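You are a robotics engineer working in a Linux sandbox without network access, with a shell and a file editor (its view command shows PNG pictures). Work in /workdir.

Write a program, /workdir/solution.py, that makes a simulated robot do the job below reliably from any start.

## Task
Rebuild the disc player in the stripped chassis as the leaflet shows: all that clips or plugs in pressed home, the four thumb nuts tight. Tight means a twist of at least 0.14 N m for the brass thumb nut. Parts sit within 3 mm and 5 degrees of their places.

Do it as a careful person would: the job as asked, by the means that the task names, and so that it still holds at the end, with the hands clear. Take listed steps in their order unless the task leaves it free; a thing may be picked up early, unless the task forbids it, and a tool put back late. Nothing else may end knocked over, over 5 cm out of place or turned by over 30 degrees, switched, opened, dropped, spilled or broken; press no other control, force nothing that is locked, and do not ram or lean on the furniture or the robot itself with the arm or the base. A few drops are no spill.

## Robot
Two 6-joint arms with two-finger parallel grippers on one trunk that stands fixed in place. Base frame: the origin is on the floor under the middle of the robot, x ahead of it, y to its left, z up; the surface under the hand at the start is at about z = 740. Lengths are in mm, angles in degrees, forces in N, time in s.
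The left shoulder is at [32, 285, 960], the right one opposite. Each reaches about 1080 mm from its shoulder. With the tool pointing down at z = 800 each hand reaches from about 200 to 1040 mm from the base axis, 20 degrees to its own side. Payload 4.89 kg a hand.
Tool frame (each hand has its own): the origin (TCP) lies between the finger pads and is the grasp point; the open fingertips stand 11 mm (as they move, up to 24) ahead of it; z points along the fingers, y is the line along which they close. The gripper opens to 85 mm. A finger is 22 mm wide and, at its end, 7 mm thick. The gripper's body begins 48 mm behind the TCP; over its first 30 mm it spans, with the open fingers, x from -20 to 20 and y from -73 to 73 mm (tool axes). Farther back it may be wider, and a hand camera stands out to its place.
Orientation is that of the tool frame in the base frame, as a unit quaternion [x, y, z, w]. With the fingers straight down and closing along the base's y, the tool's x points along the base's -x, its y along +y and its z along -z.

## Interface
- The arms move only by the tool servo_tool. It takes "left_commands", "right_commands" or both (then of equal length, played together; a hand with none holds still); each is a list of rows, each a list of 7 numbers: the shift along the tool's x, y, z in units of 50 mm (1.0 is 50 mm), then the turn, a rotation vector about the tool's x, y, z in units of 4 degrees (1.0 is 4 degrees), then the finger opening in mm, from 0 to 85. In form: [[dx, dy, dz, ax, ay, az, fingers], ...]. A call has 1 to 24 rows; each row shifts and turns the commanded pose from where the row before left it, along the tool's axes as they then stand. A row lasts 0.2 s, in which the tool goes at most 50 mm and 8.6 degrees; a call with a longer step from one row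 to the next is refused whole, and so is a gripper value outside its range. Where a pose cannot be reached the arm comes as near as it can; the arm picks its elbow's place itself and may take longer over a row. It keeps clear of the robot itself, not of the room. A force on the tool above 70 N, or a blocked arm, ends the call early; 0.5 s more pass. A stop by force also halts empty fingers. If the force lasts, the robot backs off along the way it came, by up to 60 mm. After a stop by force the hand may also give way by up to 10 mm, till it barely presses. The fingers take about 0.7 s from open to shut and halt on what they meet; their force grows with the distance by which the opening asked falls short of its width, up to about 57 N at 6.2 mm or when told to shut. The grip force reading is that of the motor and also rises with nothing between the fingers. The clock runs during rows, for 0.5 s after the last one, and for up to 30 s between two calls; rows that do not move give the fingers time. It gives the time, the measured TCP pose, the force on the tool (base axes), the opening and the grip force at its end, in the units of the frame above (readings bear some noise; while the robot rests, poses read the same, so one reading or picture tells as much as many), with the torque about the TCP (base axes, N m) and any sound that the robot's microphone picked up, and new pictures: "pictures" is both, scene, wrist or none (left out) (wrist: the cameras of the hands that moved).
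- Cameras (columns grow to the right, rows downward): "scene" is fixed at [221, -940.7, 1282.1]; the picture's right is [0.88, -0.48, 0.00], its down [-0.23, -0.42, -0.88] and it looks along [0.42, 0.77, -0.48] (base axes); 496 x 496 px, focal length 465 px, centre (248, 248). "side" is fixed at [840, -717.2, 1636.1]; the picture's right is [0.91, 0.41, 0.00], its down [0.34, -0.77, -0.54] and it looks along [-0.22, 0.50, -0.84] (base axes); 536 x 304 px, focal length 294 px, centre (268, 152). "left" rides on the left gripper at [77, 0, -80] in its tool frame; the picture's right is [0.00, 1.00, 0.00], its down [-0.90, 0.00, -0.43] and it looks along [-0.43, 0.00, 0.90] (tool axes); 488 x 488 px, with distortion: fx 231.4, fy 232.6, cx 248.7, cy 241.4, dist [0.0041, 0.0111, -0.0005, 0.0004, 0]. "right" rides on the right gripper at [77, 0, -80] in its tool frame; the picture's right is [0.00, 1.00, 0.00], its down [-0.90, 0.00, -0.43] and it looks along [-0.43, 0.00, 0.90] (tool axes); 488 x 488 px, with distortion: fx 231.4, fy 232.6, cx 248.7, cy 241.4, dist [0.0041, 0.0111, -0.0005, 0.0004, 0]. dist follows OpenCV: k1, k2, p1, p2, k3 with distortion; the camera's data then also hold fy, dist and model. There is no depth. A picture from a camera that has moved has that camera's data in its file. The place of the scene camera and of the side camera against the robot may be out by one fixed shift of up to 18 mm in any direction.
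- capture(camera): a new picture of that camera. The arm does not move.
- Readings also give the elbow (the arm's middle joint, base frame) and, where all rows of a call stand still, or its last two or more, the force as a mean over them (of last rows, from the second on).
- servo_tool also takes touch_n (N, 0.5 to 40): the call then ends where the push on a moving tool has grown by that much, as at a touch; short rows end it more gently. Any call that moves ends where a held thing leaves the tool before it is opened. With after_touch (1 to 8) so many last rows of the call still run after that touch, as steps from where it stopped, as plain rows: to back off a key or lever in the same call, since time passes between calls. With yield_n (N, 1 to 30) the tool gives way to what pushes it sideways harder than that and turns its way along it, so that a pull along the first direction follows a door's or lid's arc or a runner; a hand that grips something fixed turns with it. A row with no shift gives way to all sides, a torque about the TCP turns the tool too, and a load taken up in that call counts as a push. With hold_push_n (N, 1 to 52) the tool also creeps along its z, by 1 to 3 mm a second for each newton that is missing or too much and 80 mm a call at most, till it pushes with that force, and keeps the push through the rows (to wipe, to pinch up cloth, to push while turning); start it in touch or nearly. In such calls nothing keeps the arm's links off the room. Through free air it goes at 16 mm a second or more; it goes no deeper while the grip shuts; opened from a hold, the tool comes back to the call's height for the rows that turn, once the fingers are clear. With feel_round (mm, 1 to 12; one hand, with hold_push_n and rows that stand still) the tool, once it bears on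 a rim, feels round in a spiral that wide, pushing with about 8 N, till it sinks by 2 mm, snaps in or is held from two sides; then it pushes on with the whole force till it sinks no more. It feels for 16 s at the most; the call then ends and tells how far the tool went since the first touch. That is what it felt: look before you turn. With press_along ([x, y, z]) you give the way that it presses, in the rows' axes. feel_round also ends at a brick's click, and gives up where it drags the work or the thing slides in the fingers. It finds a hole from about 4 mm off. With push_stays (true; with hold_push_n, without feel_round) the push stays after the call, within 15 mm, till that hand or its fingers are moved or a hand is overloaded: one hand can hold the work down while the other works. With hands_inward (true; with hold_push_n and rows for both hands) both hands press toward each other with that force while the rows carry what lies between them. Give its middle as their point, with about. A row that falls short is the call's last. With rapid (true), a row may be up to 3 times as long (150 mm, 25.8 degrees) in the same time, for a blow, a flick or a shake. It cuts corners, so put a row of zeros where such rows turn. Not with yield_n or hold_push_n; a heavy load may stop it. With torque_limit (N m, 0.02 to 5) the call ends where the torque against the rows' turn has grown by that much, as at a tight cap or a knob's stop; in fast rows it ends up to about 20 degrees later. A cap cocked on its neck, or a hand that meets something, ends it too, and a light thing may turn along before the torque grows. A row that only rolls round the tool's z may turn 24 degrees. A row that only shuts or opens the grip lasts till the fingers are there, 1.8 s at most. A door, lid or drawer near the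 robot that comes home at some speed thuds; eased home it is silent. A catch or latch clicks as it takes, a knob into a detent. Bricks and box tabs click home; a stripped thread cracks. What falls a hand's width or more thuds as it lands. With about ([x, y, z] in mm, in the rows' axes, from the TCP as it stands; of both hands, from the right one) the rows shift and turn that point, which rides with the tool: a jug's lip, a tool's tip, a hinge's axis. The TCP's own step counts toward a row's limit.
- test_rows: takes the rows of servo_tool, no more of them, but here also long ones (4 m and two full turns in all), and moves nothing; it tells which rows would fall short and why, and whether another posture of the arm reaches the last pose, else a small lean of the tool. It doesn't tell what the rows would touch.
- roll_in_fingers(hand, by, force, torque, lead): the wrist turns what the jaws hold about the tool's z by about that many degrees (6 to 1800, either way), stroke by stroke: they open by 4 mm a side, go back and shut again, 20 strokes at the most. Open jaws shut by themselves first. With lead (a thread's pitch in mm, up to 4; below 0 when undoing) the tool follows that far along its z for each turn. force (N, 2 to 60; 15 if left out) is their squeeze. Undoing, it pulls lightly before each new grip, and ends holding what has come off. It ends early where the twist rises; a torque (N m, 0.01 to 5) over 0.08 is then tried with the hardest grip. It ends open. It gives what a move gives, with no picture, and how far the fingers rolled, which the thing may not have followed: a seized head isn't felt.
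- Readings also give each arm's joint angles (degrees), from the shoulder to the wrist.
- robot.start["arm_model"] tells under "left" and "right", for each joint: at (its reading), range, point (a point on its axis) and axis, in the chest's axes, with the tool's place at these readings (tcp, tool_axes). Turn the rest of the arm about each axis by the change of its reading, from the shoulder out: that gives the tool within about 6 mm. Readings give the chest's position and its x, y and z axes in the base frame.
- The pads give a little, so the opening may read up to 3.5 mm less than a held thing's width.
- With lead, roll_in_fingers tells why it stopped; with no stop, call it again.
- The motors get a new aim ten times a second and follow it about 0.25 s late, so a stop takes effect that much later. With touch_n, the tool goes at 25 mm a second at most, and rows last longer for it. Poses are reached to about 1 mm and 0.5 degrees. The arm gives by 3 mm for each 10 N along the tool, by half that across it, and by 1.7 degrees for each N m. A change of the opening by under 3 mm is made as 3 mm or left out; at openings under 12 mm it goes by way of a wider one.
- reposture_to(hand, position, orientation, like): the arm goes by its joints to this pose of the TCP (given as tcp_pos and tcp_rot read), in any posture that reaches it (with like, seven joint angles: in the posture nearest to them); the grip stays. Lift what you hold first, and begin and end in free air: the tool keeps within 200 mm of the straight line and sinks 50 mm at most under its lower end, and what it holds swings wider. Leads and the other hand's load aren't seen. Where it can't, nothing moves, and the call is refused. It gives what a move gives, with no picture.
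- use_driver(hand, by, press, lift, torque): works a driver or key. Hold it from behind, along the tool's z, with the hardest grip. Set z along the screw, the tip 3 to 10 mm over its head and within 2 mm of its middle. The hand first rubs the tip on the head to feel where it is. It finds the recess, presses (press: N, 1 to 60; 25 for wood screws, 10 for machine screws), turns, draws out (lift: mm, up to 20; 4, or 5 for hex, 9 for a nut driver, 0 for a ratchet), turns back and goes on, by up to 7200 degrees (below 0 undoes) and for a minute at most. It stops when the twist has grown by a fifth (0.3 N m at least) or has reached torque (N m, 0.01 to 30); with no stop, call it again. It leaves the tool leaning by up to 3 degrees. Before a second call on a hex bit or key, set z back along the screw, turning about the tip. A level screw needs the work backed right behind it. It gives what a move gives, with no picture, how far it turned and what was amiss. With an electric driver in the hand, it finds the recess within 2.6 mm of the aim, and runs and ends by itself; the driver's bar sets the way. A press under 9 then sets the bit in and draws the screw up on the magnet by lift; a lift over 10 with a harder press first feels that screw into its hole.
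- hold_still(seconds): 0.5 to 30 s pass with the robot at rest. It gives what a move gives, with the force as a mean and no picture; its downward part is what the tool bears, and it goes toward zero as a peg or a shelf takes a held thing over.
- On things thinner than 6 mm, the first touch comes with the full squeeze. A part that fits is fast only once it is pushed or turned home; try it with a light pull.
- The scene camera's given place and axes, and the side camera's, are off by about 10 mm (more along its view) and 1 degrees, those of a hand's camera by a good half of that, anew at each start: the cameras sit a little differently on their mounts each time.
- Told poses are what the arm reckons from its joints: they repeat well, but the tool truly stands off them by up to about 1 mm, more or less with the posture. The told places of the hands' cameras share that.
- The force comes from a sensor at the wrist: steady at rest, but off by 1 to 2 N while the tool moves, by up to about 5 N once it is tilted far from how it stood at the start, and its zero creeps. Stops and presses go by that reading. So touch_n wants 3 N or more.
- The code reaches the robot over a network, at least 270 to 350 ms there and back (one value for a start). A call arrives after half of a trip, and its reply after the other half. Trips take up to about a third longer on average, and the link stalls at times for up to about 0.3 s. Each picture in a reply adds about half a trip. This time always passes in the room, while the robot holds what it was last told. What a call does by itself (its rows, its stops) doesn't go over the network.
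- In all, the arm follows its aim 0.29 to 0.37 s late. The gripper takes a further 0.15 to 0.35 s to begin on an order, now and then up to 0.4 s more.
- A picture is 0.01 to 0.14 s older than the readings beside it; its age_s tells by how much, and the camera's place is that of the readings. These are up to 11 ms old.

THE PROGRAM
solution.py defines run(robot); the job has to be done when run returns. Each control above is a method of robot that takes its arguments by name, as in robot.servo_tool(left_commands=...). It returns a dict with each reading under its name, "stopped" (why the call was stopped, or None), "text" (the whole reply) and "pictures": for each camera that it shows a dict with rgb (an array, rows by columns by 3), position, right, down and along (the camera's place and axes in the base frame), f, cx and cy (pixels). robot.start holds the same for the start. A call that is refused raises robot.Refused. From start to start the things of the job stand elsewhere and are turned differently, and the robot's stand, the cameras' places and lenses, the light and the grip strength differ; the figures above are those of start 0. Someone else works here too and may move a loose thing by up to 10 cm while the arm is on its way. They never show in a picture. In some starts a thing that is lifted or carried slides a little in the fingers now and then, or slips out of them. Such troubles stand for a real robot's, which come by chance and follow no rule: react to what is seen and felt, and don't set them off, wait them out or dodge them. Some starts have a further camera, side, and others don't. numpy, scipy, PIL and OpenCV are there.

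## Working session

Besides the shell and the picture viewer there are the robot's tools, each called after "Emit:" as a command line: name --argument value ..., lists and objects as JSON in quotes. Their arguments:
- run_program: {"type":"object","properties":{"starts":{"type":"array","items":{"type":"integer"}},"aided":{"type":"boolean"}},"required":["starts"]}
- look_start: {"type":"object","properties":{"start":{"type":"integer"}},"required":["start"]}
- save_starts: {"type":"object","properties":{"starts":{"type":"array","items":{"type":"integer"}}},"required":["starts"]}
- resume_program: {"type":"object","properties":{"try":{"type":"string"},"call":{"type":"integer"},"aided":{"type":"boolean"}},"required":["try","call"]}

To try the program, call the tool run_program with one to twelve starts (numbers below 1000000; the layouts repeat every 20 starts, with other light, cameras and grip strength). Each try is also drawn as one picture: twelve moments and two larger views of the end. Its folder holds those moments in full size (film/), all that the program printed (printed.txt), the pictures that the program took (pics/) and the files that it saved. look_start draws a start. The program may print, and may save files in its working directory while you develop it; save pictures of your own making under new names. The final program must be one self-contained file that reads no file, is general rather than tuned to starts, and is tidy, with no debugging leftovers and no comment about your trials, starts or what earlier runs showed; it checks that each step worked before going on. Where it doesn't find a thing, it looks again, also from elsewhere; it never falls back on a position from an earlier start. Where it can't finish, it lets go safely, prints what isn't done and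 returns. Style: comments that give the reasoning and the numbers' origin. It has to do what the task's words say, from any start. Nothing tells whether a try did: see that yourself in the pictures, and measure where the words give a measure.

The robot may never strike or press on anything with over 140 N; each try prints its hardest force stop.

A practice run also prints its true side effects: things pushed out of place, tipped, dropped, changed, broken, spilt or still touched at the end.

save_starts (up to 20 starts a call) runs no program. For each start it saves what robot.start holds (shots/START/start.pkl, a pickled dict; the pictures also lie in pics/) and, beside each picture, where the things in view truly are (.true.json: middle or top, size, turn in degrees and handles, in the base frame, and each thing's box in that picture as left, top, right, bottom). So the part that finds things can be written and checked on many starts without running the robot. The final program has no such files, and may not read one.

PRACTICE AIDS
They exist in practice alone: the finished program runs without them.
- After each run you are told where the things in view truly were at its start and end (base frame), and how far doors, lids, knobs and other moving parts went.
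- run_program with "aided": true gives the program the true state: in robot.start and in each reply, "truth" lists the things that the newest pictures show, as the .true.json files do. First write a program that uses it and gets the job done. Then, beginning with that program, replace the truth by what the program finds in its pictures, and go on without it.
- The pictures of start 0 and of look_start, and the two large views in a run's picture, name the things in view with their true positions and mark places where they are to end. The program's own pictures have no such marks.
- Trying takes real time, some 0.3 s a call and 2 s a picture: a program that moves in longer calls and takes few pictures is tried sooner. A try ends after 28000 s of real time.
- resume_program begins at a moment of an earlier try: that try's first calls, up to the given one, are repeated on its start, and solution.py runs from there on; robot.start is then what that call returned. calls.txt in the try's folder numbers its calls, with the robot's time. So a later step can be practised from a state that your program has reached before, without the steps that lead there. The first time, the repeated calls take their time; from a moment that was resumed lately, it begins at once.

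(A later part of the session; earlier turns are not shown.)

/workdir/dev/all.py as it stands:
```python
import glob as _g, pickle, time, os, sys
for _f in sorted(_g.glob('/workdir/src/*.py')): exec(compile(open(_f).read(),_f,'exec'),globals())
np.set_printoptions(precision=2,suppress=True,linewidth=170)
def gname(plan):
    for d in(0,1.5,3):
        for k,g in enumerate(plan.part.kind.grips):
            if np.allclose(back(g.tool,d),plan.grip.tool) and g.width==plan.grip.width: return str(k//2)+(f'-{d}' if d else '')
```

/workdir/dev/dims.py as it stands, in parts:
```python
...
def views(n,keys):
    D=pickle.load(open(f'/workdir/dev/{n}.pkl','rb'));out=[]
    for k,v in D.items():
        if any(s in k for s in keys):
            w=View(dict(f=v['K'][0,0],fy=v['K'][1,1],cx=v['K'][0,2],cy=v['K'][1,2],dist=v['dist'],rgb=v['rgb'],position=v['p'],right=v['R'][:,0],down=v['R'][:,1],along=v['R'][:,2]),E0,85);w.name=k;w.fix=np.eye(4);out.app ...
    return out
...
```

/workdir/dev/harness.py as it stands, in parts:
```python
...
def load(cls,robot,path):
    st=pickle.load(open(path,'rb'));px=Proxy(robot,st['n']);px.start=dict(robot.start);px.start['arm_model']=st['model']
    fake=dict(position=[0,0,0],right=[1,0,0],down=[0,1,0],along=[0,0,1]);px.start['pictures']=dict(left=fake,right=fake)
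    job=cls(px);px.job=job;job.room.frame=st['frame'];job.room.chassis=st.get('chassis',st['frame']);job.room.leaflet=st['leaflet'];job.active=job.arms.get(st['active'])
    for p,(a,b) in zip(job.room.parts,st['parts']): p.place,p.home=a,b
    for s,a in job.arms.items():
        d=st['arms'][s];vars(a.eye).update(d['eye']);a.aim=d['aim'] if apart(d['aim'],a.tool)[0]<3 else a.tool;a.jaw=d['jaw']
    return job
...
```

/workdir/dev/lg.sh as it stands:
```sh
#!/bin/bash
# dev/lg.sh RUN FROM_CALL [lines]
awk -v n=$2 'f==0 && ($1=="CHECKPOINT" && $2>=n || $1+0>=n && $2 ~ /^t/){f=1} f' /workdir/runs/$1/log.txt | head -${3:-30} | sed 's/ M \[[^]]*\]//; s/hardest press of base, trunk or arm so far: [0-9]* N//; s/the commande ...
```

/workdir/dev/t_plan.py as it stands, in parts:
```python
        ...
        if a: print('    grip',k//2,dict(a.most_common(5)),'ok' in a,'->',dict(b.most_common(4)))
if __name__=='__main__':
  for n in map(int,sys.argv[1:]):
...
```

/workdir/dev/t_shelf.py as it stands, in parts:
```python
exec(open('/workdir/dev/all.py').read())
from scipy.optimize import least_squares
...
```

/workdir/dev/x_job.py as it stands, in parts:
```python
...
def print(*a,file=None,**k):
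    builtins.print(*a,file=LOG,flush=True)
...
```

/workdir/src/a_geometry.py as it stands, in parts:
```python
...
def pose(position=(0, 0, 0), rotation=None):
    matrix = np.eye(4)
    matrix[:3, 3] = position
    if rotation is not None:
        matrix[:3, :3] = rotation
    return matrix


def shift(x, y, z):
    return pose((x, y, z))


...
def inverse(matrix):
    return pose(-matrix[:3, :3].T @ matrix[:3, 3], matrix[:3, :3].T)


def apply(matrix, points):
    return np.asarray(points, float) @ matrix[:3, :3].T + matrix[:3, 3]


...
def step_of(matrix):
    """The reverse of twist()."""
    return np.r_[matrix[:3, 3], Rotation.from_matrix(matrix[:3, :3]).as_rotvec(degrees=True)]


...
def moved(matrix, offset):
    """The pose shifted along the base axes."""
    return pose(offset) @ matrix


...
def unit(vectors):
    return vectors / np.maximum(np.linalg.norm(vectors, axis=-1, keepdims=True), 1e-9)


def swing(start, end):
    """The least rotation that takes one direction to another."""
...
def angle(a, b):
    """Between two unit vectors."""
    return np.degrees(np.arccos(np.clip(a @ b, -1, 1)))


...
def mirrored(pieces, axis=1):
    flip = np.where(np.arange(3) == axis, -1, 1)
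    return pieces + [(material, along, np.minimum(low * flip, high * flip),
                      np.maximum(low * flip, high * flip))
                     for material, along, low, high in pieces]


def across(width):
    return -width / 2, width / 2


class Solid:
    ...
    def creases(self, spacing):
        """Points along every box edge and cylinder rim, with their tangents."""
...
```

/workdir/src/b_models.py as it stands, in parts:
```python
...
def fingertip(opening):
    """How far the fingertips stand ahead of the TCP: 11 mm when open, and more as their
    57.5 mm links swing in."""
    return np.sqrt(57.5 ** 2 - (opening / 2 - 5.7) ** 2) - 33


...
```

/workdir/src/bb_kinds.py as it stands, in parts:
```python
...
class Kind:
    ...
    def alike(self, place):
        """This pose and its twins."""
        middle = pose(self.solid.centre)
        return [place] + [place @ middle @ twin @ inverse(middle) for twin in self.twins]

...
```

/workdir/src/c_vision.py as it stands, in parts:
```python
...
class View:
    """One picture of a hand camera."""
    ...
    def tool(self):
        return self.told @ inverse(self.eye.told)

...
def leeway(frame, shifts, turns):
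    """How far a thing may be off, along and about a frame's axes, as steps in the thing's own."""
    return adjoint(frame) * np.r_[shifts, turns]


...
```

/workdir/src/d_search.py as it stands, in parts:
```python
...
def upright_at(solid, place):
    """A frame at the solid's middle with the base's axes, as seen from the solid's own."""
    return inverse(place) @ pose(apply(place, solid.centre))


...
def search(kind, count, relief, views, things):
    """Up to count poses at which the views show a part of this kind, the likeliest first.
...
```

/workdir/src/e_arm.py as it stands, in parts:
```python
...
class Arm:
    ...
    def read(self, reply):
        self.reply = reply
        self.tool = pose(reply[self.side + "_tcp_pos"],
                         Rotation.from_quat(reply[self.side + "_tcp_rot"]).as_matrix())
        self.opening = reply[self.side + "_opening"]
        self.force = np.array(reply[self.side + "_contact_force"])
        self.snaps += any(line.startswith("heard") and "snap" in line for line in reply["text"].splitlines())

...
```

```bash
cd /workdir; grep -h "feel_round" runs/021_start4*/log.txt | sed 's/.*went since the first touch: \[[^]]*\]//; s/hardest press[^|]*//' | sort | uniq -c | cut -c1-300; python - <<'E'
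import re,glob,numpy as np
from collections import defaultdict
D=defaultdict(list)
for f in sorted(glob.glob('/workdir/runs/021_start4*/log.txt')):
    L=open(f).read().split('\n')
    for i,l in enumerate(L):
        if 'touch_n\': 25' in l:
            a=[re.search(r'fit#\d+ (\w+) 1 v d (\S+) (\S+) w (\S+)',x) for x in L[i+1:i+4]];a=[x for x in a if x][:2]
            if len(a)==2 and a[0][1]==a[1][1]:
                sunk=next((x for x in L[i:i+40] if 'sunk' in x or 'PLAN' in x),'')
                m=re.search(r'sunk (\w)\w+ \[(\S+),(\S+),(\S+)\] ',sunk)
                D[a[0][1]].append(f"{f[-10:-8]} {a[1][2]}{float(a[1][4])-float(a[0][4]):+.2f}"+(f" z{m[4]}" if m else ''))
for k,v in D.items(): print(k,'|'.join(re.sub(r'(\d\.\d)\d([],])',r'\1\2',x) for x in v[:14]))
E
```

```text
      5 
     31  | r4 it sank and bears again, or is held from two sides; the commanded pose is now the measured one
      2  | | r4 it sank and bears again, or is held from two sides; the commanded pose is now the measured one
DECODER 40 [-0.0,-0.0,0.0]+0.00 z1.1|41 [-0.0,-0.1,0.2]+0.00 z1.0|42 [-0.2,0.5,-0.5]+0.01 z1.3|43 [0.1,0.0,0.2]+0.00 z1.1|44 [-0.1,0.1,0.1]+0.00 z1.3|45 [-0.0,0.2,0.2]+0.00 z1.1|46 [0.2,-0.0,0.1]+0.01 z1.1|47 [0.3,-0.0,0.0]+0.00 z0.9
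MAINS 40 [0.0,0.8,1.1]+0.02 z0.3|41 [-0.1,0.2,-0.9]-0.01 z1.5|42 [-0.1,-0.6,0.3]+0.00 z1.2|43 [-0.0,-1.1,1.2]+0.03 z1.2|44 [0.0,-1.6,2.4]+0.13 z1.3|45 [-0.0,-0.2,1.2]+0.01 z1.2|46 [-0.1,-0.6,-1.8]+0.03 z2.0|47 [-0.1,-0.0,-0.2]+0.00 z1.6
SWITCH 40 [-0.3,0.1,-0.3]+0.01 z0.4|41 [0.2,-0.0,-0.4]+0.01 z0.2|42 [3.2,0.1,-2.7]-0.03 z-0.2|43 [-0.3,-0.0,0.4]-0.01|43 [-0.5,0.0,0.9]+0.02 z-0.0|44 [0.0,0.0,0.2]+0.00|44 [-0.0,0.0,-0.1]+0.00 z0.5|45 [-0.2,0.1,-0.2]+0.00 z0.2|46 [0.6,-0.0,-0.0]+0.00 z0.3|47 [-0.4,0.3,0.9]+0.01 z0.8
FUSE 40 [-0.0,-0.8,-0.1]+0.03 z6.3|41 [-0.0,-0.8,-1.2]+0.00 z5.6|42 [0.0,0.0,-1.0]+0.02 z5.3|43 [-0.0,-1.0,-0.5]+0.04 z5.8|44 [-0.0,-0.9,0.8]+0.06 z7.0|45 [-0.0,-0.5,-0.8]+0.01 z6.2|46 [0.8,-0.3,0.8]+0.01|46 [-0.0,-0.6,-0.3]+0.00 z5.6|46 [-5.4,-0.0,-7.7]+0.17|47 [0.1,-0.1,0.3]+0.00|47 [-0.0,-0.2,-0.3]+0.01 z5.6
TUNER 40 [-0.0,1.7,-0.4]+0.01 z-0.9|40 [-0.2,-0.0,0.6]-0.01 z3.2|41 [0.1,0.9,-0.2]-0.01 z0.4|41 [0.4,-0.0,-0.4]+0.00 z5.1|42 [-0.1,0.7,-1.6]+0.04 z0.6|42 [-0.2,-0.0,-0.0]+0.00 z4.1|44 [-0.0,0.2,-2.2]+0.06 z-2.6|44 [0.8,-0.1,-0.3]+0.01 z4.2|45 [0.0,0.2,-0.1]+0.02 z0.8|45 [0.0,-0.0,0.6]+0.01 z3.9|47 [0.2,2.2,-0.6]+0.11 z-0.9|47 [0.0,-2.0,-0.5]+0.23 z5.1
COOLER 40 [-0.0,-0.1,0.3]+0.00 z1.4|41 [-0.4,-0.0,-0.4]+0.00 z1.9|42 [-0.1,-0.0,-1.0]+0.00 z2.0|44 [0.2,0.1,0.2]+0.00 z1.4|45 [0.3,0.2,-3.1]+0.05 z4.4
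DAMPER 40 [1.5,-0.0,-1.8]+0.04 z-0.2|40 [0.8,-0.0,-1.2]+0.04 z-1.2|40 [0.8,-0.4,-1.2]+0.06 z-1.9|40 [0.6,0.0,-0.9]+0.01|40 [0.2,-0.0,0.1]+0.23|40 [2.8,-0.0,-2.7]+0.07 z-2.2|41 [0.8,-0.0,-1.2]+0.04 z-1.2|41 [1.1,-0.0,-1.6]+0.06 z-2.0|41 [2.0,-1.1,-2.8]+0.10 z-3.7|41 [0.0,-1.6,-1.6]+0.04 z-0.1|42 [1.8,0.0,-0.3]+0.09 z-1.6|42 [1.2,-0.0,-1.1]+0.12 z16.5|42 [0.8,-0.5,-1.7]+0.08 z-1.7|42 [2.1,-0.0,-2.2]+0.10 z-3.0
DRIVE 40 [-0.0,-0.0,0.1]+0.00 z-0.5|41 [0.3,-0.1,-0.2]+0.01 z-0.2|42 [0.2,0.0,-0.4]+0.00 z-1.0|45 [-0.2,0.0,-0.4]+0.00 z-0.2
NUT 40 [0.7,0.3,-1.4]+0.02 z4.1|41 [1.0,0.5,-0.4]+0.01 z3.2|41 [0.6,0.2,-0.8]+0.02 z4.0|41 [0.9,0.4,-1.4]+0.05 z4.3|41 [-0.2,0.1,-0.1]+0.08|41 [1.0,-0.6,-1.4]+0.04 z3.8|42 [0.2,0.2,-0.3]+0.00 z3.8|45 [0.9,0.6,-1.7]+0.05 z4.8|45 [0.7,0.4,-0.9]+0.03 z4.6|45 [0.4,0.3,-1.3]+0.06 z3.9|45 [0.5,-0.2,-0.6]+0.00 z3.9
```

```bash
cd /workdir; for r in 40 45 46; do grep -B5 -A4 "left the tool" runs/021_start$r/log.txt | grep -v "fit#" | sed 's/ M \[[^]]*\]//; s/hardest press of base, trunk or arm so far: [0-9]* N//' | cut -c1-260; echo; done; W=160 dev/lg.sh 021_start46 92 36 | grep -v "fit#"
```

```text
   seen True [-62.2,-335.5,6.5] z[0.0,0.0,1.0] truth-belief [-0.0,0.0,-0.6]
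  311 t804 r 3r j31  @ [-63.1,-335.6,58.7] F [-0.2,-0.4,-0.2] o 31.2 0.0 
  312 t806 r 5r j31 {'touch_n': 6} @ [-63.2,-335.6,33.3] F [-0.3,0.1,0.6] o 31.2 0.0 
  313 t808 r 3r j0  @ [-63.2,-335.7,33.1] F [-0.2,0.0,0.5] o 18.5 48.9 
  314 t810 r 4r j0 {'touch_n': 25} @ [-63.5,-335.7,52.8] F [0.0,-0.7,0.2] o 18.5 48.7 
  315 t812 r 24r j0  @ [-29.8,-301.2,118.4] F [-1.0,-0.3,0.6] o 0.0 37.9  | r7 the held thing left the tool; the commanded pose is now the measured one
thumb nut: it slipped out of the fingers
  316 t814 r 3r j85  @ [-42.2,-356.4,105.8] F [-0.5,-0.1,-0.2] o 85.3 0.2 
   look_round ['[-53.8,-328.4,6.3] z[-0.0,-0.0,1.0]']
PLAN thumb nut 0.9 right open 31.2 grip 0 -> seat from [-154.4,-421.1,-2.3] z[-0.0,-0.0,1.0]

   seen True [29.6,-434.8,6.9] z[-0.0,0.0,1.0] truth-belief [-0.1,-0.2,-0.0]
  285 t750 r 3r j31  @ [30.0,-433.7,57.6] F [-0.7,0.5,0.5] o 30.8 0.1 
  286 t752 r 5r j31 {'touch_n': 6} @ [29.2,-433.6,33.0] F [-0.2,0.3,0.7] o 30.8 0.0 
  287 t754 r 3r j0  @ [29.2,-433.6,33.2] F [-0.1,0.0,0.9] o 18.5 56.1 
  288 t756 r 4r j0 {'touch_n': 25} @ [29.8,-433.9,52.9] F [-0.7,0.3,-0.2] o 0.0 45.2 r4 the held thing left the tool; the commanded pose is now the measured one
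thumb nut: it slipped out of the fingers
  289 t758 r 6r j0 {'touch_n': 20} @ [30.2,-434.1,83.0] F [-0.2,0.8,-0.1] o 0.0 44.8 
  290 t760 r 4r j85  @ [15.3,-490.5,97.0] F [-1.3,1.8,0.2] o 84.8 0.2 
   look_round ['[30.0,-434.5,6.5] z[-0.0,-0.0,1.0]']

  122 t329 l 3r j0  @ [226.0,267.3,18.2] F [-0.1,0.0,0.0] o 5.9 45.2 
  123 t331 l 5r j0 {'touch_n': 25} @ [225.7,267.2,38.1] F [-0.1,0.1,-0.1] o 5.9 45.2 
  125 t338 l 4r j0 {'touch_n': 6} @ [113.8,255.7,40.3] F [-0.1,0.3,0.2] o 5.9 45.3 
  126 t338 l 9r j0 {'touch_n': 4} @ [113.7,255.7,39.9] F [0.0,0.1,0.3] o 0.0 35.4 r1 the held thing left the tool; the commanded pose is now the measured one
fuse: it slipped out of the fingers
  127 t341 l 6r j0 {'touch_n': 20} @ [113.5,255.6,69.4] F [0.0,-0.1,-0.3] o 0.0 35.7 
  128 t343 l 5r j85  @ [77.7,202.0,113.7] F [0.7,0.3,-0.4] o 84.8 0.1 
   look_round ['[87.8,257.9,2.6] z[-0.0,0.0,1.0]']

CHECKPOINT 92 step 3 fuse real 383 cpu 47
PLAN fuse 2.3 left open 18.2 grip 2-3 -> mat from [214.2,250.4,-5.5] z[0.0,0.0,1.0]
  93 t258 l 20r j85  @ [267.0,314.8,72.1] F [-0.4,0.6,-0.2] o 85.1 0.0 
   seen True [213.8,251.1,-5.8] z[0.0,-0.0,1.0] truth-belief [1.1,1.1,0.9]
  95 t263 l 3r j18  @ [233.6,263.4,44.4] F [0.1,0.5,-0.6] o 18.0 0.1 
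  96 t265 l 5r j18 {'touch_n': 6} @ [227.9,266.6,20.3] F [-0.1,0.2,-0.8] o 18.0 0.0 
  98 t268 l 3r j0  @ [227.6,265.3,20.7] F [0.4,0.0,1.6] o 0.0 37.2 
  99 t270 l 1r j18  @ [227.5,265.4,19.5] F [0.1,0.7,-0.4] o 18.0 0.1 
fuse: the fingers did not close on it
  100 t272 l 6r j18 {'touch_n': 20} @ [234.2,262.0,48.6] F [-0.5,0.3,-1.0] o 18.0 0.0 
  101 t275 l 13r j85  @ [196.3,198.3,114.6] F [0.5,0.4,-0.2] o 85.1 0.0 
   look_round ['[214.6,250.4,-4.6] z[0.3,-0.1,0.9]']
PLAN fuse 2.8 left open 18.2 grip 2-3 -> mat from [214.6,250.4,-4.6] z[0.3,-0.1,0.9]
   seen True [215.2,251.3,-4.2] z[0.3,-0.1,0.9] truth-belief [0.7,0.9,-0.7]
  107 t292 l 3r j18  @ [235.1,263.9,45.6] F [-0.1,0.3,-0.5] o 18.4 0.1 
  108 t294 l 5r j18 {'touch_n': 6} @ [229.6,266.5,21.7] F [-0.2,0.8,-0.5] o 18.4 0.2 
  111 t299 l 3r j0  @ [229.0,265.8,21.0] F [-0.2,0.3,1.2] o 0.0 37.3 
  112 t301 l 1r j18  @ [229.0,265.8,20.9] F [-0.2,0.4,-0.3] o 18.0 0.0 
fuse: the fingers did not close on it
  113 t303 l 6r j18 {'touch_n': 20} @ [236.0,262.9,49.5] F [0.6,0.4,-1.2] o 18.0 0.0 
  114 t307 l 17r j85  @ [197.3,198.6,114.2] F [0.2,0.1,-0.2] o 85.1 0.0 
   look_round ['[218.2,248.8,-5.1] z[0.3,-0.1,0.9]']
PLAN fuse 4.6 left open 11.2 grip 2-1.5 -> mat from [218.2,248.8,-5.1] z[0.3,-0.1,0.9]
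   seen True [218.1,249.3,-6.7] z[0.3,-0.1,0.9] truth-belief [0.7,0.9,1.9]
  120 t325 l 3r j11  @ [225.9,267.4,43.3] F [-0.1,0.5,-0.2] o 11.2 0.0 
  121 t327 l 5r j11 {'touch_n': 6} @ [226.1,267.3,18.3] F [-0.3,0.0,-0.2] o 11.2 0.0 
  122 t329 l 3r j0  @ [226.0,267.3,18.2] F [-0.1,0.0,0.0] o 5.9 45.2 
  123 t331 l 5r j0 {'touch_n': 25} @ [225.7,267.2,38.1] F [-0.1,0.1,-0.1] o 5.9 45.2 
```

```bash
cd /workdir; for r in 41 45; do grep -h "roll_in\|sunk.*" runs/021_start$r/log.txt | awk '/roll_in/{if(p)print p; p=""; print; next}{p=$0}' | sed 's/ M \[[^]]*\]//; s/hardest press of base, trunk or arm so far: [0-9]* N//; s/roll_in_fingers {.by.: 1800, .torque.: 0.2, .lead.: 0.8}//' | cut -c1-250 | tail -22; echo; done
```

```text
  291 t777 r  @ [65.6,63.0,68.5] F [0.9,0.1,-0.2] o 28.4 0.0 fingers rolled: 1060.0 | strokes: 7
  292 t842 r  @ [65.3,63.3,66.7] F [0.6,0.0,0.9] o 28.4 0.1 fingers rolled: 900.0 | strokes: 6
  293 t876 r  @ [65.2,63.2,66.3] F [0.2,0.1,0.2] o 28.4 0.0 fingers rolled: 202.0 | strokes: 4 | stopped: the twist at the wrist rose to the torque asked for
  294 t889 r  @ [65.2,63.3,66.4] F [0.4,0.3,0.4] o 28.4 0.1 fingers rolled: 0.0 | strokes: 2 | stopped: the twist at the wrist rose to the torque asked for
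     off seat sunk True [0.4,0.1,4.0] [-0.2,0.1,0.0]
  310 t988 r  @ [64.9,-48.5,67.9] F [0.6,0.3,0.5] o 28.4 0.0 fingers rolled: 1070.0 | strokes: 7
  311 t1050 r  @ [64.3,-48.5,65.1] F [0.2,-0.3,0.9] o 28.4 0.1 fingers rolled: 900.0 | strokes: 6
  312 t1085 r  @ [65.1,-48.3,64.2] F [0.3,0.2,0.5] o 28.4 0.1 fingers rolled: 182.0 | strokes: 4 | stopped: the twist at the wrist rose to the torque asked for
     off seat sunk True [0.1,-0.6,4.3] [0.0,0.2,0.0]
  324 t1178 r  @ [-47.6,63.3,69.6] F [0.4,0.1,0.7] o 28.4 0.0 fingers rolled: 1050.0 | strokes: 7
  325 t1242 r  @ [-47.4,63.6,66.9] F [0.1,0.3,0.4] o 28.4 0.1 fingers rolled: 900.0 | strokes: 6
  326 t1276 r  @ [-47.5,63.8,66.7] F [0.6,-0.1,0.1] o 28.4 0.1 fingers rolled: 228.0 | strokes: 4 | stopped: the twist at the wrist rose to the torque asked for
  327 t1289 r  @ [-47.5,63.7,66.8] F [-0.1,0.3,0.9] o 28.4 0.0 fingers rolled: 1.0 | strokes: 2 | stopped: the twist at the wrist rose to the torque asked for
     off seat sunk True [0.3,0.2,3.8] [-0.3,-0.0,-0.0]
  353 t1413 r  @ [-47.1,-47.4,69.5] F [-0.3,0.1,0.6] o 28.4 0.0 fingers rolled: 1000.0 | strokes: 7
  354 t1476 r  @ [-47.8,-48.3,69.3] F [0.5,0.1,0.3] o 28.1 0.0 fingers rolled: 900.0 | strokes: 6
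  355 t1479 r  @ [-48.0,-48.2,71.3] F [0.3,0.1,0.6] o 0.0 39.3 fingers rolled: 0.0 | strokes: 0 | stopped: the jaws are shut, and hold nothing
  356 t1481 r  @ [-48.0,-48.2,71.3] F [0.2,0.0,0.4] o 0.0 38.7 fingers rolled: 0.0 | strokes: 0 | stopped: the jaws are shut, and hold nothing
  357 t1484 r  @ [-48.0,-48.2,71.3] F [0.3,-0.1,0.3] o 0.0 39.0 fingers rolled: 0.0 | strokes: 0 | stopped: the jaws are shut, and hold nothing
  358 t1486 r  @ [-48.0,-48.2,71.3] F [0.5,0.0,0.5] o 0.0 39.7 fingers rolled: 0.0 | strokes: 0 | stopped: the jaws are shut, and hold nothing
  359 t1489 r  @ [-48.0,-48.2,71.3] F [0.2,-0.1,0.3] o 0.0 38.9 fingers rolled: 0.0 | strokes: 0 | stopped: the jaws are shut, and hold nothing
  360 t1491 r  @ [-48.0,-48.2,71.3] F [0.3,0.1,0.1] o 0.0 39.3 fingers rolled: 0.0 | strokes: 0 | stopped: the jaws are shut, and hold nothing

  308 t923 r  @ [61.9,59.5,68.6] F [-1.0,0.5,0.0] o 28.3 0.1 fingers rolled: 900.0 | strokes: 6
  309 t958 r  @ [61.5,59.3,67.5] F [-0.4,0.2,0.4] o 28.3 0.1 fingers rolled: 202.0 | strokes: 4 | stopped: the twist at the wrist rose to the torque asked for
  310 t970 r  @ [61.5,59.4,67.5] F [-0.7,0.3,0.3] o 28.3 0.1 fingers rolled: 0.0 | strokes: 2 | stopped: the twist at the wrist rose to the torque asked for
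     off seat sunk True [0.2,-0.1,4.6] [0.4,0.2,0.0]
  323 t1065 r  @ [60.8,-52.6,69.6] F [0.0,-0.3,0.6] o 28.3 0.0 fingers rolled: 1060.0 | strokes: 7
  324 t1128 r  @ [61.4,-52.4,67.1] F [-0.1,0.4,1.0] o 28.3 0.0 fingers rolled: 900.0 | strokes: 6
  325 t1161 r  @ [61.4,-52.3,66.5] F [-0.3,0.4,0.2] o 28.3 0.2 fingers rolled: 212.0 | strokes: 4 | stopped: the twist at the wrist rose to the torque asked for
  326 t1174 r  @ [61.5,-52.3,66.6] F [-0.7,-0.3,1.2] o 28.3 0.1 fingers rolled: 0.0 | strokes: 2 | stopped: the twist at the wrist rose to the torque asked for
     off seat sunk True [-0.3,-0.4,3.9] [0.0,0.3,0.0]
  338 t1268 r  @ [-52.2,59.8,69.6] F [-0.1,0.1,0.9] o 28.3 0.0 fingers rolled: 1050.0 | strokes: 7
  339 t1330 r  @ [-52.8,59.7,68.3] F [0.1,0.2,0.4] o 28.3 0.0 fingers rolled: 900.0 | strokes: 6
  340 t1365 r  @ [-52.6,59.9,67.6] F [-0.1,0.6,0.2] o 28.3 0.0 fingers rolled: 202.0 | strokes: 4 | stopped: the twist at the wrist rose to the torque asked for
  341 t1378 r  @ [-52.7,59.9,67.6] F [0.0,0.9,0.3] o 28.3 0.1 fingers rolled: 0.0 | strokes: 2 | stopped: the twist at the wrist rose to the torque asked for
     off seat sunk True [-0.3,-0.5,3.9] [0.2,0.1,0.0]
  353 t1469 r  @ [-52.5,-51.7,70.0] F [-0.7,0.8,0.3] o 28.3 0.1 fingers rolled: 1000.0 | strokes: 7
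  354 t1532 r  @ [-50.5,-50.6,68.6] F [-0.6,0.4,0.3] o 28.3 0.0 fingers rolled: 900.0 | strokes: 6
  355 t1570 r  @ [-51.1,-50.7,71.4] F [0.2,0.4,1.0] o 0.0 44.8 fingers rolled: 279.0 | strokes: 3 | stopped: the grip shut on nothing
  356 t1573 r  @ [-51.1,-50.7,71.4] F [0.0,0.3,0.7] o 0.0 44.3 fingers rolled: 0.0 | strokes: 0 | stopped: the jaws are shut, and hold nothing
  357 t1575 r  @ [-51.1,-50.7,71.4] F [0.1,0.5,0.8] o 0.0 44.9 fingers rolled: 0.0 | strokes: 0 | stopped: the jaws are shut, and hold nothing
  358 t1578 r  @ [-51.1,-50.7,71.4] F [0.0,0.5,0.9] o 0.0 44.7 fingers rolled: 0.0 | strokes: 0 | stopped: the jaws are shut, and hold nothing
  359 t1580 r  @ [-51.1,-50.7,71.4] F [0.0,0.2,0.8] o 0.0 45.3 fingers rolled: 0.0 | strokes: 0 | stopped: the jaws are shut, and hold nothing
  360 t1582 r  @ [-51.1,-50.7,71.4] F [0.0,0.4,1.0] o 0.0 45.6 fingers rolled: 0.0 | strokes: 0 | stopped: the jaws are shut, and hold nothing
```

```bash
cd /workdir; cat dev/fits.py; cat > dev/t_held.py <<'E'
exec(open('/workdir/dev/all.py').read())
import re,glob
from collections import defaultdict
def r1(x,n=1): return str(np.round(np.asarray(x,float),n).tolist()).replace(' ','')
def loadfit(run,n):
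    name,place,p,freedom,things,vs=pickle.load(open(f'{run}/fit{n}.pkl','rb'));views=[]
    for d in vs:
        v=View.__new__(View);vars(v).update(d);e=Eye(None);vars(e).update(d['eye']);v.eye=e;v.rgb=cv2.imdecode(d['rgb'],1);v.smooth=cv2.GaussianBlur(v.rgb.astype(np.uint16)*256,(0,0),0.6);views.append(v)
    return globals()[name],place,p,[(globals()[a],b) for a,b in things if a],views
if __name__=='__main__':
  D=defaultdict(list)
  for f in sorted(glob.glob('/workdir/runs/021_start4*/log.txt')):
    L=open(f).read().split('\n')
    for i,l in enumerate(L):
        if 'touch_n\': 25' in l:
            a=[re.search(r'fit#(\d+) (\w+) 1 v d (\S+) (\S+) w (\S+)',x) for x in L[i+1:i+4]];a=[x for x in a if x][:2]
            if len(a)==2 and a[0][2]==a[1][2]:
                solid,place,_,_,(v,)=loadfit(f[:-8],a[0][1]);out=f[-10:-8]
                pinch=inverse(place)@v.tool@shift(0,0,fingertip(v.opening)-5)
                up=leeway(upright_at(solid,place),(0,0,1),(0,0,0))[:,2:3]
                for k,(fr,reach) in enumerate([(leeway(pinch,(.15,.15,.15),(.1,.3,.5)),6),(np.c_[leeway(pinch,(.15,.15,.15),(.1,3,.5)),3*up],24)]):
                    if k: 
                        u,s,_=np.linalg.svd(fr);fr=u*s
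                    p,w=fit(solid,place,[v],fr,(),reach)
                    out+=f" {r1(apply(p,solid.centre)-apply(place,solid.centre))}{step_of(inverse(v.tool)@p@inverse(place)@v.tool)[4]:.0f} {w:.2f}"
                D[a[0][2]].append(out)
  for k,v in D.items(): print(k,' | '.join(v[:16]).replace('-0.0','0').replace('0.0','0'))
E
python dev/t_held.py
```

```text
# python dev/fits.py RUN_DIR n n n ... : overlays of logged fits
exec(open('/workdir/dev/rec.py').read())
d='/workdir/runs/'+sys.argv[1];ims=[];size=int(os.environ.get('S',440))
for n in sys.argv[2:]:
    name,p0,p,fr,things,vs=pickle.load(open(f'{d}/fit{n}.pkl','rb'))
    for s in vs:
        v=View.__new__(View);vars(v).update(s);e=Eye(None);vars(e).update(s['eye']);v.eye=e;v.rgb=cv2.imdecode(s['rgb'],1);v.smooth=v.rgb.astype(np.uint16)*256
        ims.append(label(overlay(v,[(globals()[name],p,[(globals()[a],b) for a,b in things if a])],crop=int(os.environ.get('C',20)),size=size),f'{n} {name}'))
pack(ims)
DECODER 40 [0,0,0]0 0.46 [0,0,0]0 0.46 | 41 [0,-0.1,0.1]0 0.48 [0,-0.1,0.2]0 0.48 | 42 [-0.2,0.3,-0.1]0 0.48 [-0.2,0.3,-0.3]-0 0.48 | 43 [0.1,0.1,0.2]0 0.41 [0.1,0.1,0.3]0 0.41 | 44 [-0.1,0.1,0]0 0.52 [-0.1,0.1,0.1]0 0.52 | 45 [0,0.2,0.1]-0 0.52 [0,0.2,0.3]0 0.52 | 46 [0.1,0,0.1]0 0.48 [0.1,0,0.2]0 0.48 | 47 [0.2,0,0.1]0 0.38 [0.2,0,0.2]0 0.38
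MAINS 40 [0,0.1,0.1]-0 0.34 [0.1,0.1,0.7]-1 0.37 | 41 [0,0.1,-0.3]0 0.41 [-0.1,0,-0.9]0 0.44 | 42 [-0.1,-0.4,0.3]-0 0.44 [-0.1,-0.3,0.6]0 0.45 | 43 [-0.1,-0.6,0.5]-0 0.46 [-0.1,-0.4,1.4]-0 0.50 | 44 [0,0,0.1]-0 0.28 [0,-0.1,-0.4]-5 0.31 | 45 [-0.1,-0.4,0.5]-0 0.49 [-0.1,-0.1,1.3]-0 0.55 | 46 [-0.1,0,-0.2]-0 0.38 [-0.1,-0.4,-1.7]-1 0.48 | 47 [-0.1,0,-0.1]-0 0.53 [-0.1,0,-0.2]-0 0.52
SWITCH 40 [-0.1,0.1,0]-0 0.44 [-0.1,0.1,0]-0 0.44 | 41 [-0.1,0,-0.2]-0 0.51 [0,0,-0.3]-1 0.53 | 42 [0,-0.3,-0.1]-0 0.44 [0,-0.3,-0.2]-0 0.45 | 43 [-0.2,0,0]0 0.56 [-0.1,0,-0.1]0 0.56 | 43 [0.2,0,0.3]-0 0.52 [0,0,0.6]0 0.54 | 44 [0.1,0,0.2]0 0.49 [0,0,0.3]0 0.49 | 44 [0,0.1,0]0 0.34 [0,0.1,-0.1]1 0.34 | 45 [-0.2,0.1,-0.2]-0 0.56 [0,0.1,-0.4]-0 0.56 | 46 [0.2,-0.2,0.3]-0 0.48 [0,-0.2,0.5]-1 0.51 | 47 [0.1,0.2,0.1]-0 0.44 [-0.1,0.2,0.6]-2 0.50
FUSE 40 [0,0,0]-0 0.18 [0,0,0.1]-1 0.20 | 41 [-0.1,0,0]0 0.32 [-0.1,0,-0.2]1 0.34 | 42 [0,0,0]0 0.27 [0,0,-1.1]-1 0.30 | 43 [0,0,0]-0 0.31 [-0.1,0.1,0.9]2 0.34 | 44 [0,0,0]0 0.11 [0,0.1,2.1]2 0.17 | 45 [0,0,0]0 0.31 [0,0,-0.1]-1 0.32 | 46 [0,-0.3,0]0 0.26 [-0.3,-0.2,3.0]3 0.45 | 46 [0,0,0]-0 0.25 [-0.1,0.1,1.2]2 0.28 | 46 [0.1,0,0]-0 06 [0,0,-2.6]-0 0.37 | 47 [0.1,-0.1,0]0 0.51 [0,-0.1,0.6]-0 0.53 | 47 [0,0,0]-0 0.19 [0,0,-0.1]-1 0.19
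TUNER 40 [0,0,-0.2]-0 0.45 [0,0.2,0.1]-4 0.49 | 40 [0.1,0,0.1]-0 0.54 [0.1,0,0.2]-0 0.54 | 41 [0.1,0,-0.1]0 0.53 [0.1,0,-0.2]1 0.56 | 41 [0,0,0]-0 0.52 [0,0,0]-0 0.52 | 42 [0,0.3,0]-0 0.56 [0,-0.2,-1.1]-4 0.56 | 42 [-0.1,0,-0.1]0 0.55 [0,0,-0.4]-0 0.56 | 44 [0,0.1,0]-0 0.53 [0,0,-1.6]-2 0.60 | 44 [0.2,-0.1,0.1]-0 0.42 [-0.1,-0.1,0.7]0 0.44 | 45 [0,0,0.1]0 0.42 [0,-0.3,0.1]4 0.53 | 45 [0.2,0,0.1]-0 0.49 [0,0,0.7]-0 0.53 | 47 [0.1,0,0.3]-0 0.30 [0.1,0,0.5]-0 0.34 | 47 [0,-0.4,0]-0 0.47 [0,0.1,0.4]-3 0.53
COOLER 40 [0,-0.1,0]-0 0.52 [0,-0.1,0.2]0 0.53 | 41 [-0.3,-0.1,-0.2]0 0.52 [-0.1,-0.1,-0.8]1 0.52 | 42 [-0.2,0,-0.2]0 0.51 [0,0,-1.2]-0 0.52 | 44 [0.1,0.1,0.1]-0 0.57 [0.1,0.1,0.4]-1 0.57 | 45 [-0.2,0.1,-0.2]0 0.48 [0.1,0.2,-2.9]-1 0.56
DAMPER 40 [0,0,0]0 0.14 [0,0,1.0]-1 0.19 | 40 [0,0,0]0 0.14 [-0.1,0,-0.2]2 0.17 | 40 [0,0,0]-0 0.24 [0.1,-0.1,0.7]-4 0.26 | 40 [0,0,0]0 0.69 [0,0,-0.3]-0 0.69 | 40 [0,0,0.1]0 0.39 [0,0,0.3]2 0.70 | 40 [0,0,0]0 0.18 [-0.1,0,0.2]2 0.19 | 41 [0,0,0]0 0.14 [-0.1,0,-0.1]2 0.17 | 41 [0,0,0]0 0.15 [0,0,-0.4]3 0.17 | 41 [0,0,0]0 0.14 [-0.1,0.1,-0.2]4 0.23 | 41 [0,0,0]0 0.16 [0,0,0.5]-0 0.17 | 42 [0,0,0]0 07 [-0.1,0,1.6]3 0.21 | 42 [0,0,0]0 0.10 [0,0,1.2]2 0.14 | 42 [0,0,0]0 0.18 [-0.1,0,-0.6]3 0.24 | 42 [0,0,0]0 0.19 [-0.1,0,0.1]3 0.23 | 44 [0,0,0]0 0.11 [0,0,1.3]2 0.14 | 44 [0,0,0]0 0.11 [0,0,1.3]0 0.17
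DRIVE 40 [0,0,0.1]-0 0.46 [0,0,0.2]0 0.46 | 41 [0.3,-0.1,-0.1]-0 0.40 [0.3,-0.1,-0.2]-0 0.40 | 42 [0.1,0,-0.2]-0 0.40 [0.2,0,-0.4]0 0.41 | 45 [-0.3,0.1,-0.2]0 0.44 [-0.2,0.1,-0.4]1 0.46
NUT 40 [-0.1,-0.1,-0.1]0 0.55 [0,-0.1,-0.3]1 0.58 | 41 [0.3,0.1,0.2]-0 0.55 [0,0,1.1]0 0.63 | 41 [0.1,0,0]0 0.59 [0,-0.1,0.1]1 0.60 | 41 [0,0,0]0 0.44 [-0.2,-0.2,0.2]2 0.46 | 41 [-0.2,0.1,0]0 0.50 [-0.2,0.1,0.9]1 0.53 | 41 [0.1,0,0]0 0.41 [-0.2,0.1,0.4]2 0.44 | 42 [0,0.1,0]-0 0.51 [-0.1,0,0.2]0 0.50 | 45 [0,0,0]0 0.60 [-0.1,0,0]1 0.56 | 45 [0.1,0.1,0.1]0 0.57 [-0.2,-0.1,0.6]2 0.60 | 45 [0,0,0]0 0.55 [-0.3,-0.2,0]3 0.61 | 45 [0.1,0,0]-0 0.41 [-0.3,0.2,0.7]3 0.41
```

```bash
cd /workdir; for r in 41 42; do grep -A2 "touch_n': 25" runs/021_start$r/log.txt | grep "DAMPER" | awk '{print $1}' | tr '\n' ' '; echo; done; n=$(grep -A2 "touch_n': 25" runs/021_start42/log.txt | grep DAMPER | awk '{print $1}' | sed 's/fit#//' | head -4 | tr '\n' ' '); S=330 python dev/fits.py 021_start42 $n; W=190 dev/lg.sh 021_start42 220 32 | grep -v "fit#"
```

```text
fit#68 fit#69 fit#74 fit#75 fit#80 fit#81 fit#86 fit#87 
fit#67 fit#68 fit#73 fit#74 fit#82 fit#83 fit#88 fit#89 
CHECKPOINT 220 step 7 damper real 790 cpu 47
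PLAN damper 1.0 left open 28 grip 0 -> seat from [-207.3,246.3,-2.2] z[-0.0,0.0,1.0]
  221 t527 l 12r j85  @ [-150.4,232.7,76.7] F [-0.1,0.0,-0.5] o 85.2 0.0 
   seen True [-207.0,246.5,-3.1] z[-0.1,0.0,1.0] truth-belief [-1.0,0.5,1.6]
  223 t531 l 3r j28  @ [-211.4,247.5,44.7] F [0.1,0.6,-0.5] o 28.0 0.0 
  224 t533 l 5r j28 {'touch_n': 6} @ [-209.5,246.8,19.6] F [-0.1,0.2,-0.3] o 28.0 0.1 
  227 t537 l 3r j0  @ [-209.5,247.0,18.4] F [0.0,0.3,-0.2] o 12.5 50.5 
  228 t539 l 4r j0 {'touch_n': 25} @ [-209.0,247.2,38.4] F [0.5,0.3,-1.2] o 12.5 50.7 
  231 t548 l 3r j0 {'touch_n': 6} @ [61.0,-48.0,76.2] F [0.2,0.4,-0.7] o 12.5 50.6 
     off seat hover [0.1,0.3,31.3] [0.2,0.3,0.0]
  233 t551 l 18r j0 {'touch_n': 5} @ [60.6,-48.0,71.3] F [-0.1,0.1,0.3] o 12.5 50.9 r5 TOUCH
  234 t568 l 4r j0 {'hold_push_n': 10, 'feel_round': 3} @ [63.7,-45.9,71.5] F [-5.0,4.0,8.3] o 12.5 50.9 the left tool went since the first touch: [3.1, 2.1, 0.1]
  235 t570 l 16r j0 {'touch_n': 5} @ [64.7,-46.4,71.5] F [-0.7,0.7,-0.3] o 12.5 50.2 r3 TOUCH
  236 t583 l 4r j0 {'hold_push_n': 10, 'feel_round': 3} @ [63.4,-47.8,60.3] F [-0.5,0.2,0.0] o 16.0 50.5 the left tool went since the first touch: [-1.2, -1.4, -11.1] | r4 it sank and bears 
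  237 t584 l 11r j0 {'touch_n': 5} @ [63.3,-47.8,60.3] F [-0.1,0.0,-0.1] o 16.0 51.0 r4 TOUCH
     off seat sunk False [2.8,0.6,16.5] [-1.0,0.5,0.6]
  240 t590 l 3r j0 {'touch_n': 6} @ [61.2,-48.5,75.1] F [-0.5,0.1,-0.4] o 16.0 50.6 
     off seat hover [0.5,-0.1,31.3] [-0.1,0.2,0.0]
  245 t596 l 18r j0 {'touch_n': 5} @ [60.9,-48.6,71.2] F [-0.4,0.7,-0.1] o 16.0 50.6 r5 TOUCH
  246 t602 l 4r j0 {'hold_push_n': 10, 'feel_round': 3} @ [63.1,-48.3,60.4] F [0.3,0.2,0.4] o 16.0 50.7 the left tool went since the first touch: [2.2, 0.3, -10.9] | r4 it sank and bears aga
  247 t604 l 11r j0 {'touch_n': 5} @ [63.0,-48.3,60.4] F [0.2,0.3,0.5] o 16.0 51.1 r3 TOUCH
  248 t609 l 4r j0 {'hold_push_n': 10, 'feel_round': 3} @ [62.7,-49.1,41.3] F [0.9,0.8,0.7] o 16.0 50.4 the left tool went since the first touch: [-0.3, -0.8, -18.8] | r4 it sank and bears a
     off seat sunk True [2.1,-0.6,-2.3] [-0.0,-0.5,0.0]
  249 t611 l 4r j0 {'hold_push_n': 10} @ [62.8,-49.1,41.3] F [-1.7,2.4,9.4] o 16.0 50.8 
```

View /workdir/view/a.png

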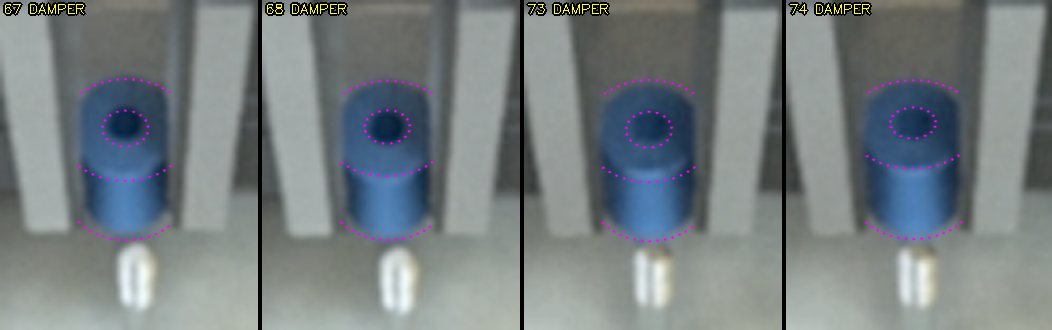

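```bash
cd /workdir; cat > dev/t_flat.py <<'E'
__name__='x';exec(open('/workdir/dev/t_held.py').read())
KN={id(k.solid):k for k in KINDS.values()}
D=defaultdict(list)
for f in sorted(glob.glob('/workdir/runs/021_start4*/log.txt')):
    L=open(f).read().split('\n');F=pickle.load(open(glob.glob(f[:-7]+'ck*.pkl')[0],'rb'))['frame']
    for i,l in enumerate(L):
        if l.startswith('   seen True'):
            j=i-1
            while 'fit#' in L[j-1]: j-=1
            a=max([re.search(r'fit#(\d+) (\w+) \d v d (\S+) (\S+) w (\S+)',x) for x in L[j+1:i:2]],key=lambda a:a[5])
            solid,_,place,things,views=loadfit(f[:-8],a[1]);kind=KN[id(solid)]
            ups=[place[:3,:3]@rest[2,:3] for rest,_ in kind.rests]
            if kind.spin is not None:
                axis=place[:3,:3]@kind.spin;ups=[np.sign(axis[2])*axis]*(kind.spin is Z)+[unit(Z-axis*axis[2])]
            up=max(ups,key=lambda e:e[2]);m=pose(apply(place,solid.centre));flat=m@swing(up,Z)@inverse(m)@place
            low=apply(flat,solid.creases(1)[0])[:,2].min()-F[2,3];base=min(kind.bases,key=lambda b:abs(b-low))
            flat=moved(flat,(base-low)*Z)
            p,w=fit(solid,flat,views,leeway(upright_at(solid,flat),(1,1,.15),(.05,.05,2)),things,6)
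            D[a[2]].append(f"t{angle(up,Z):.0f} z{low-base:+.1f}>{p[2,3]-flat[2,3]:+.1f} {w-float(a[5]):+.2f}".replace('0.','.'))
for k,v in D.items(): print(k,'|'.join(v[:20]))
E
python dev/t_flat.py
```

```text
DECODER t0 z-.3>-.1 +.00|t0 z-.2>-.1 +.00|t0 z+.3>+.1 -.01|t0 z-.3>-.2 -.01|t0 z-.1>-.1 -.01|t0 z-.2>-.1 -.00|t0 z-.3>-.2 +.00|t0 z-.4>-.3 -.01
MAINS t0 z-.6>-.3 -.01|t0 z+.0>+.0 +.00|t0 z-.5>-.2 -.00|t0 z-.3>-.1 -.00|t0 z-1.2>-.6 -.03|t0 z+.2>+.1 -.00|t0 z-1.0>-.5 -.02|t0 z+.2>+.1 +.00
SWITCH t0 z-.0>-.0 +.00|t0 z+.7>+.2 -.01|t0 z+.4>+.2 +.00|t0 z+1.1>+.2 -.03|t1 z-.1>-.0 -.02|t24 z+3.5>+.0 -.23|t0 z-.6>-.3 -.00|t1 z+.8>+.3 -.02|t0 z-.1>-.0 +.00|t18 z-2.2>-.1 -.25
FUSE t2 z-.7>-.0 -.02|t2 z+.6>+.0 -.01|t3 z+.4>-.0 -.01|t3 z-.3>-.0 -.02|t2 z+23.5>+.0 -.65|t0 z-1.4>-.0 -.02|t1 z-.2>-.0 -.01|t0 z-.9>-.0 -.01|t1 z+.7>+.1 -.03|t1 z-1.9>-.0 -.04|t3 z-.4>-.0 -.01|t3 z+24.0>+.0 -.55|t5 z-3.0>-.0 -.13|t5 z+1.4>+.0 -.03|t3 z+.9>+.0 -.04|t0 z-.7>-.0 -.00|t0 z+.1>-.0 +.00|t0 z-.5>-.0 +.00
TUNER t1 z-.1>-.0 -.01|t0 z+.6>+.0 -.02|t2 z-.5>-.1 -.03|t1 z+2.0>+.0 -.05|t1 z+.8>+.1 -.05|t0 z+1.3>+.0 -.04|t1 z+.3>+.1 -.07|t1 z+1.6>+.0 -.07|t5 z-1.5>-.1 -.01|t1 z+.6>+.0 -.01|t7 z-.4>+.0 -.00|t25 z+.9>-.1 -.22
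COOLER t0 z-.0>+.0 -.01|t1 z+.6>+.1 -.01|t2 z+1.4>+.2 -.02|t0 z+.3>+.1 -.00|t0 z+.3>+.1 +.01
DAMPER t2 z-.4>-.1 -.04|t4 z-1.5>-.0 -.04|t1 z-1.1>-.1 -.04|t1 z-1.5>-.0 -.06|t2 z-.9>-.0 -.05|t1 z-1.1>-.0 -.00|t5 z-.6>-.0 -.06|t3 z-.6>-.1 -.00|t0 z-.6>-.0 -.01|t2 z+.2>-.0 -.01|t2 z-.5>-.0 -.02|t6 z-1.0>-.0 -.02|t1 z-.2>-.0 -.00|t2 z-.6>-.0 -.02|t7 z-2.6>-.1 -.05|t1 z-1.8>-.0 -.05|t39 z+2.4>-.0 -.16|t1 z-1.6>-.0 -.05|t1 z-1.0>-.1 -.07|t2 z-1.2>-.1 -.04
DRIVE t0 z-.5>-.4 -.01|t0 z+.2>+.1 -.01|t0 z+.1>+.0 -.01|t0 z+.5>+.3 -.02
NUT t2 z+.1>+.0 -.01|t2 z-.3>-.0 -.01|t2 z-.5>-.0 -.01|t2 z-.2>-.0 -.01|t1 z+.1>+.0 -.01|t45 z+2.8>-.0 -.27|t2 z-.4>-.0 -.01|t3 z+.0>+.0 -.02|t1 z+.3>+.0 -.00|t1 z+.5>+.0 -.01|t1 z+.2>+.0 -.01|t2 z+.6>+.1 -.03|t2 z-.6>-.1 -.01
```

```bash
cd /workdir; cat > dev/t_dim2.py <<'E'
__name__='x';exec(open('/workdir/dev/t_held.py').read())
KN={id(k.solid):k for k in KINDS.values()}
D=defaultdict(list)
for f in sorted(glob.glob('/workdir/runs/021_start4*/log.txt')):
    L=open(f).read().split('\n');F=pickle.load(open(glob.glob(f[:-7]+'ck*.pkl')[0],'rb'))['frame']
    for i,l in enumerate(L):
        if l.startswith('   seen True'):
            j=i-1
            while 'fit#' in L[j-1]: j-=1
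            a=max([re.search(r'fit#(\d+) (\w+) \d v d (\S+) (\S+) w (\S+)',x) for x in L[j+1:i:2]],key=lambda a:a[5])
            if a[2] not in('DAMPER','FUSE','NUT','TUNER'): continue
            solid,_,place,things,views=loadfit(f[:-8],a[1]);kind=KN[id(solid)]
            ups=[place[:3,:3]@rest[2,:3] for rest,_ in kind.rests]
            if kind.spin is not None:
                axis=place[:3,:3]@kind.spin;ups=[np.sign(axis[2])*axis]*(kind.spin is Z)+[unit(Z-axis*axis[2])]
            up=max(ups,key=lambda e:e[2]);m=pose(apply(place,solid.centre));flat=m@swing(up,Z)@inverse(m)@place
            low=apply(flat,solid.creases(1)[0])[:,2].min()-F[2,3];base=min(kind.bases,key=lambda b:abs(b-low))
            if angle(up,Z)<8 and abs(base-low)<2.5:
                if a[2]=='DAMPER' and flat[2,2]<-.9: flat=kind.alike(flat)[1]
                D[a[2]].append((flat,F[2,3]+base,[t for t in things if t[0] is HOLDERS],views))
M={'DAMPER':(lambda d,h,o:Solid(rod("blue",(0,0),d,(0,h))+rod("hole",(0,0),o,(-0.02,h+.02))),[16,12,5.6]),
 'FUSE':(lambda d,c,a,b:Solid(rod("white",(0,0),d,(-a,a),axis=1)+mirrored(rod("metal",(0,0),c,(a,b),axis=1))),[5.6,6.2,10,16]),
 'NUT':(lambda d,h,c,o:Solid(rod("brass",(0,0),d,(c,h))+rod("brass",(0,0),11.5,(0,c))+rod("hole",(0,0),o,(-0.02,h+.02))),[19.2,12.8,3.2,5.4]),
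 'TUNER':(lambda l,t,h,p:Solid(box("metal",across(l),across(t),(0,h))+box("metal",(-15,3),across(2),(-6.6,0))+box("metal",(8.5,15.5),across(2),(-6.6,0))+rod("brass",(0,p),7.7,(l/2,30),axis=0)),[42,11.6,26.6,18])}
for name,(mk,p) in M.items():
    def score(p):
        s=mk(*p);ws=[]
        for flat,g,things,views in D[name][:10]:
            flat=moved(flat,(g-apply(flat,s.creases(1)[0])[:,2].min())*Z)
            ws.append(fit(s,flat,views,leeway(upright_at(s,flat),(1,1,.1),(.05,.05,2)),things,5)[1])
        return np.mean(ws)
    p=np.array(p,float);best=b0=score(p)
    for step in (.4,.2):
        for k in range(len(p)):
            for sg in (1,-1):
                while True:
                    q=p.copy();q[k]+=sg*step;s=score(q)
                    if s>best+.001: best,p=s,q
                    else: break
    print(name,len(D[name]),r1(p),round(b0,3),round(best,3),flush=True)
E
python dev/t_dim2.py
```

```text
DAMPER 20 [15.6,11.6,4.8] 0.504 0.584
FUSE 15 [5.6,5.4,9.8,16.0] 0.448 0.488
NUT 12 [19.2,12.6,3.6,5.0] 0.622 0.634
TUNER 11 [41.6,11.6,26.6,18.0] 0.524 0.534
```

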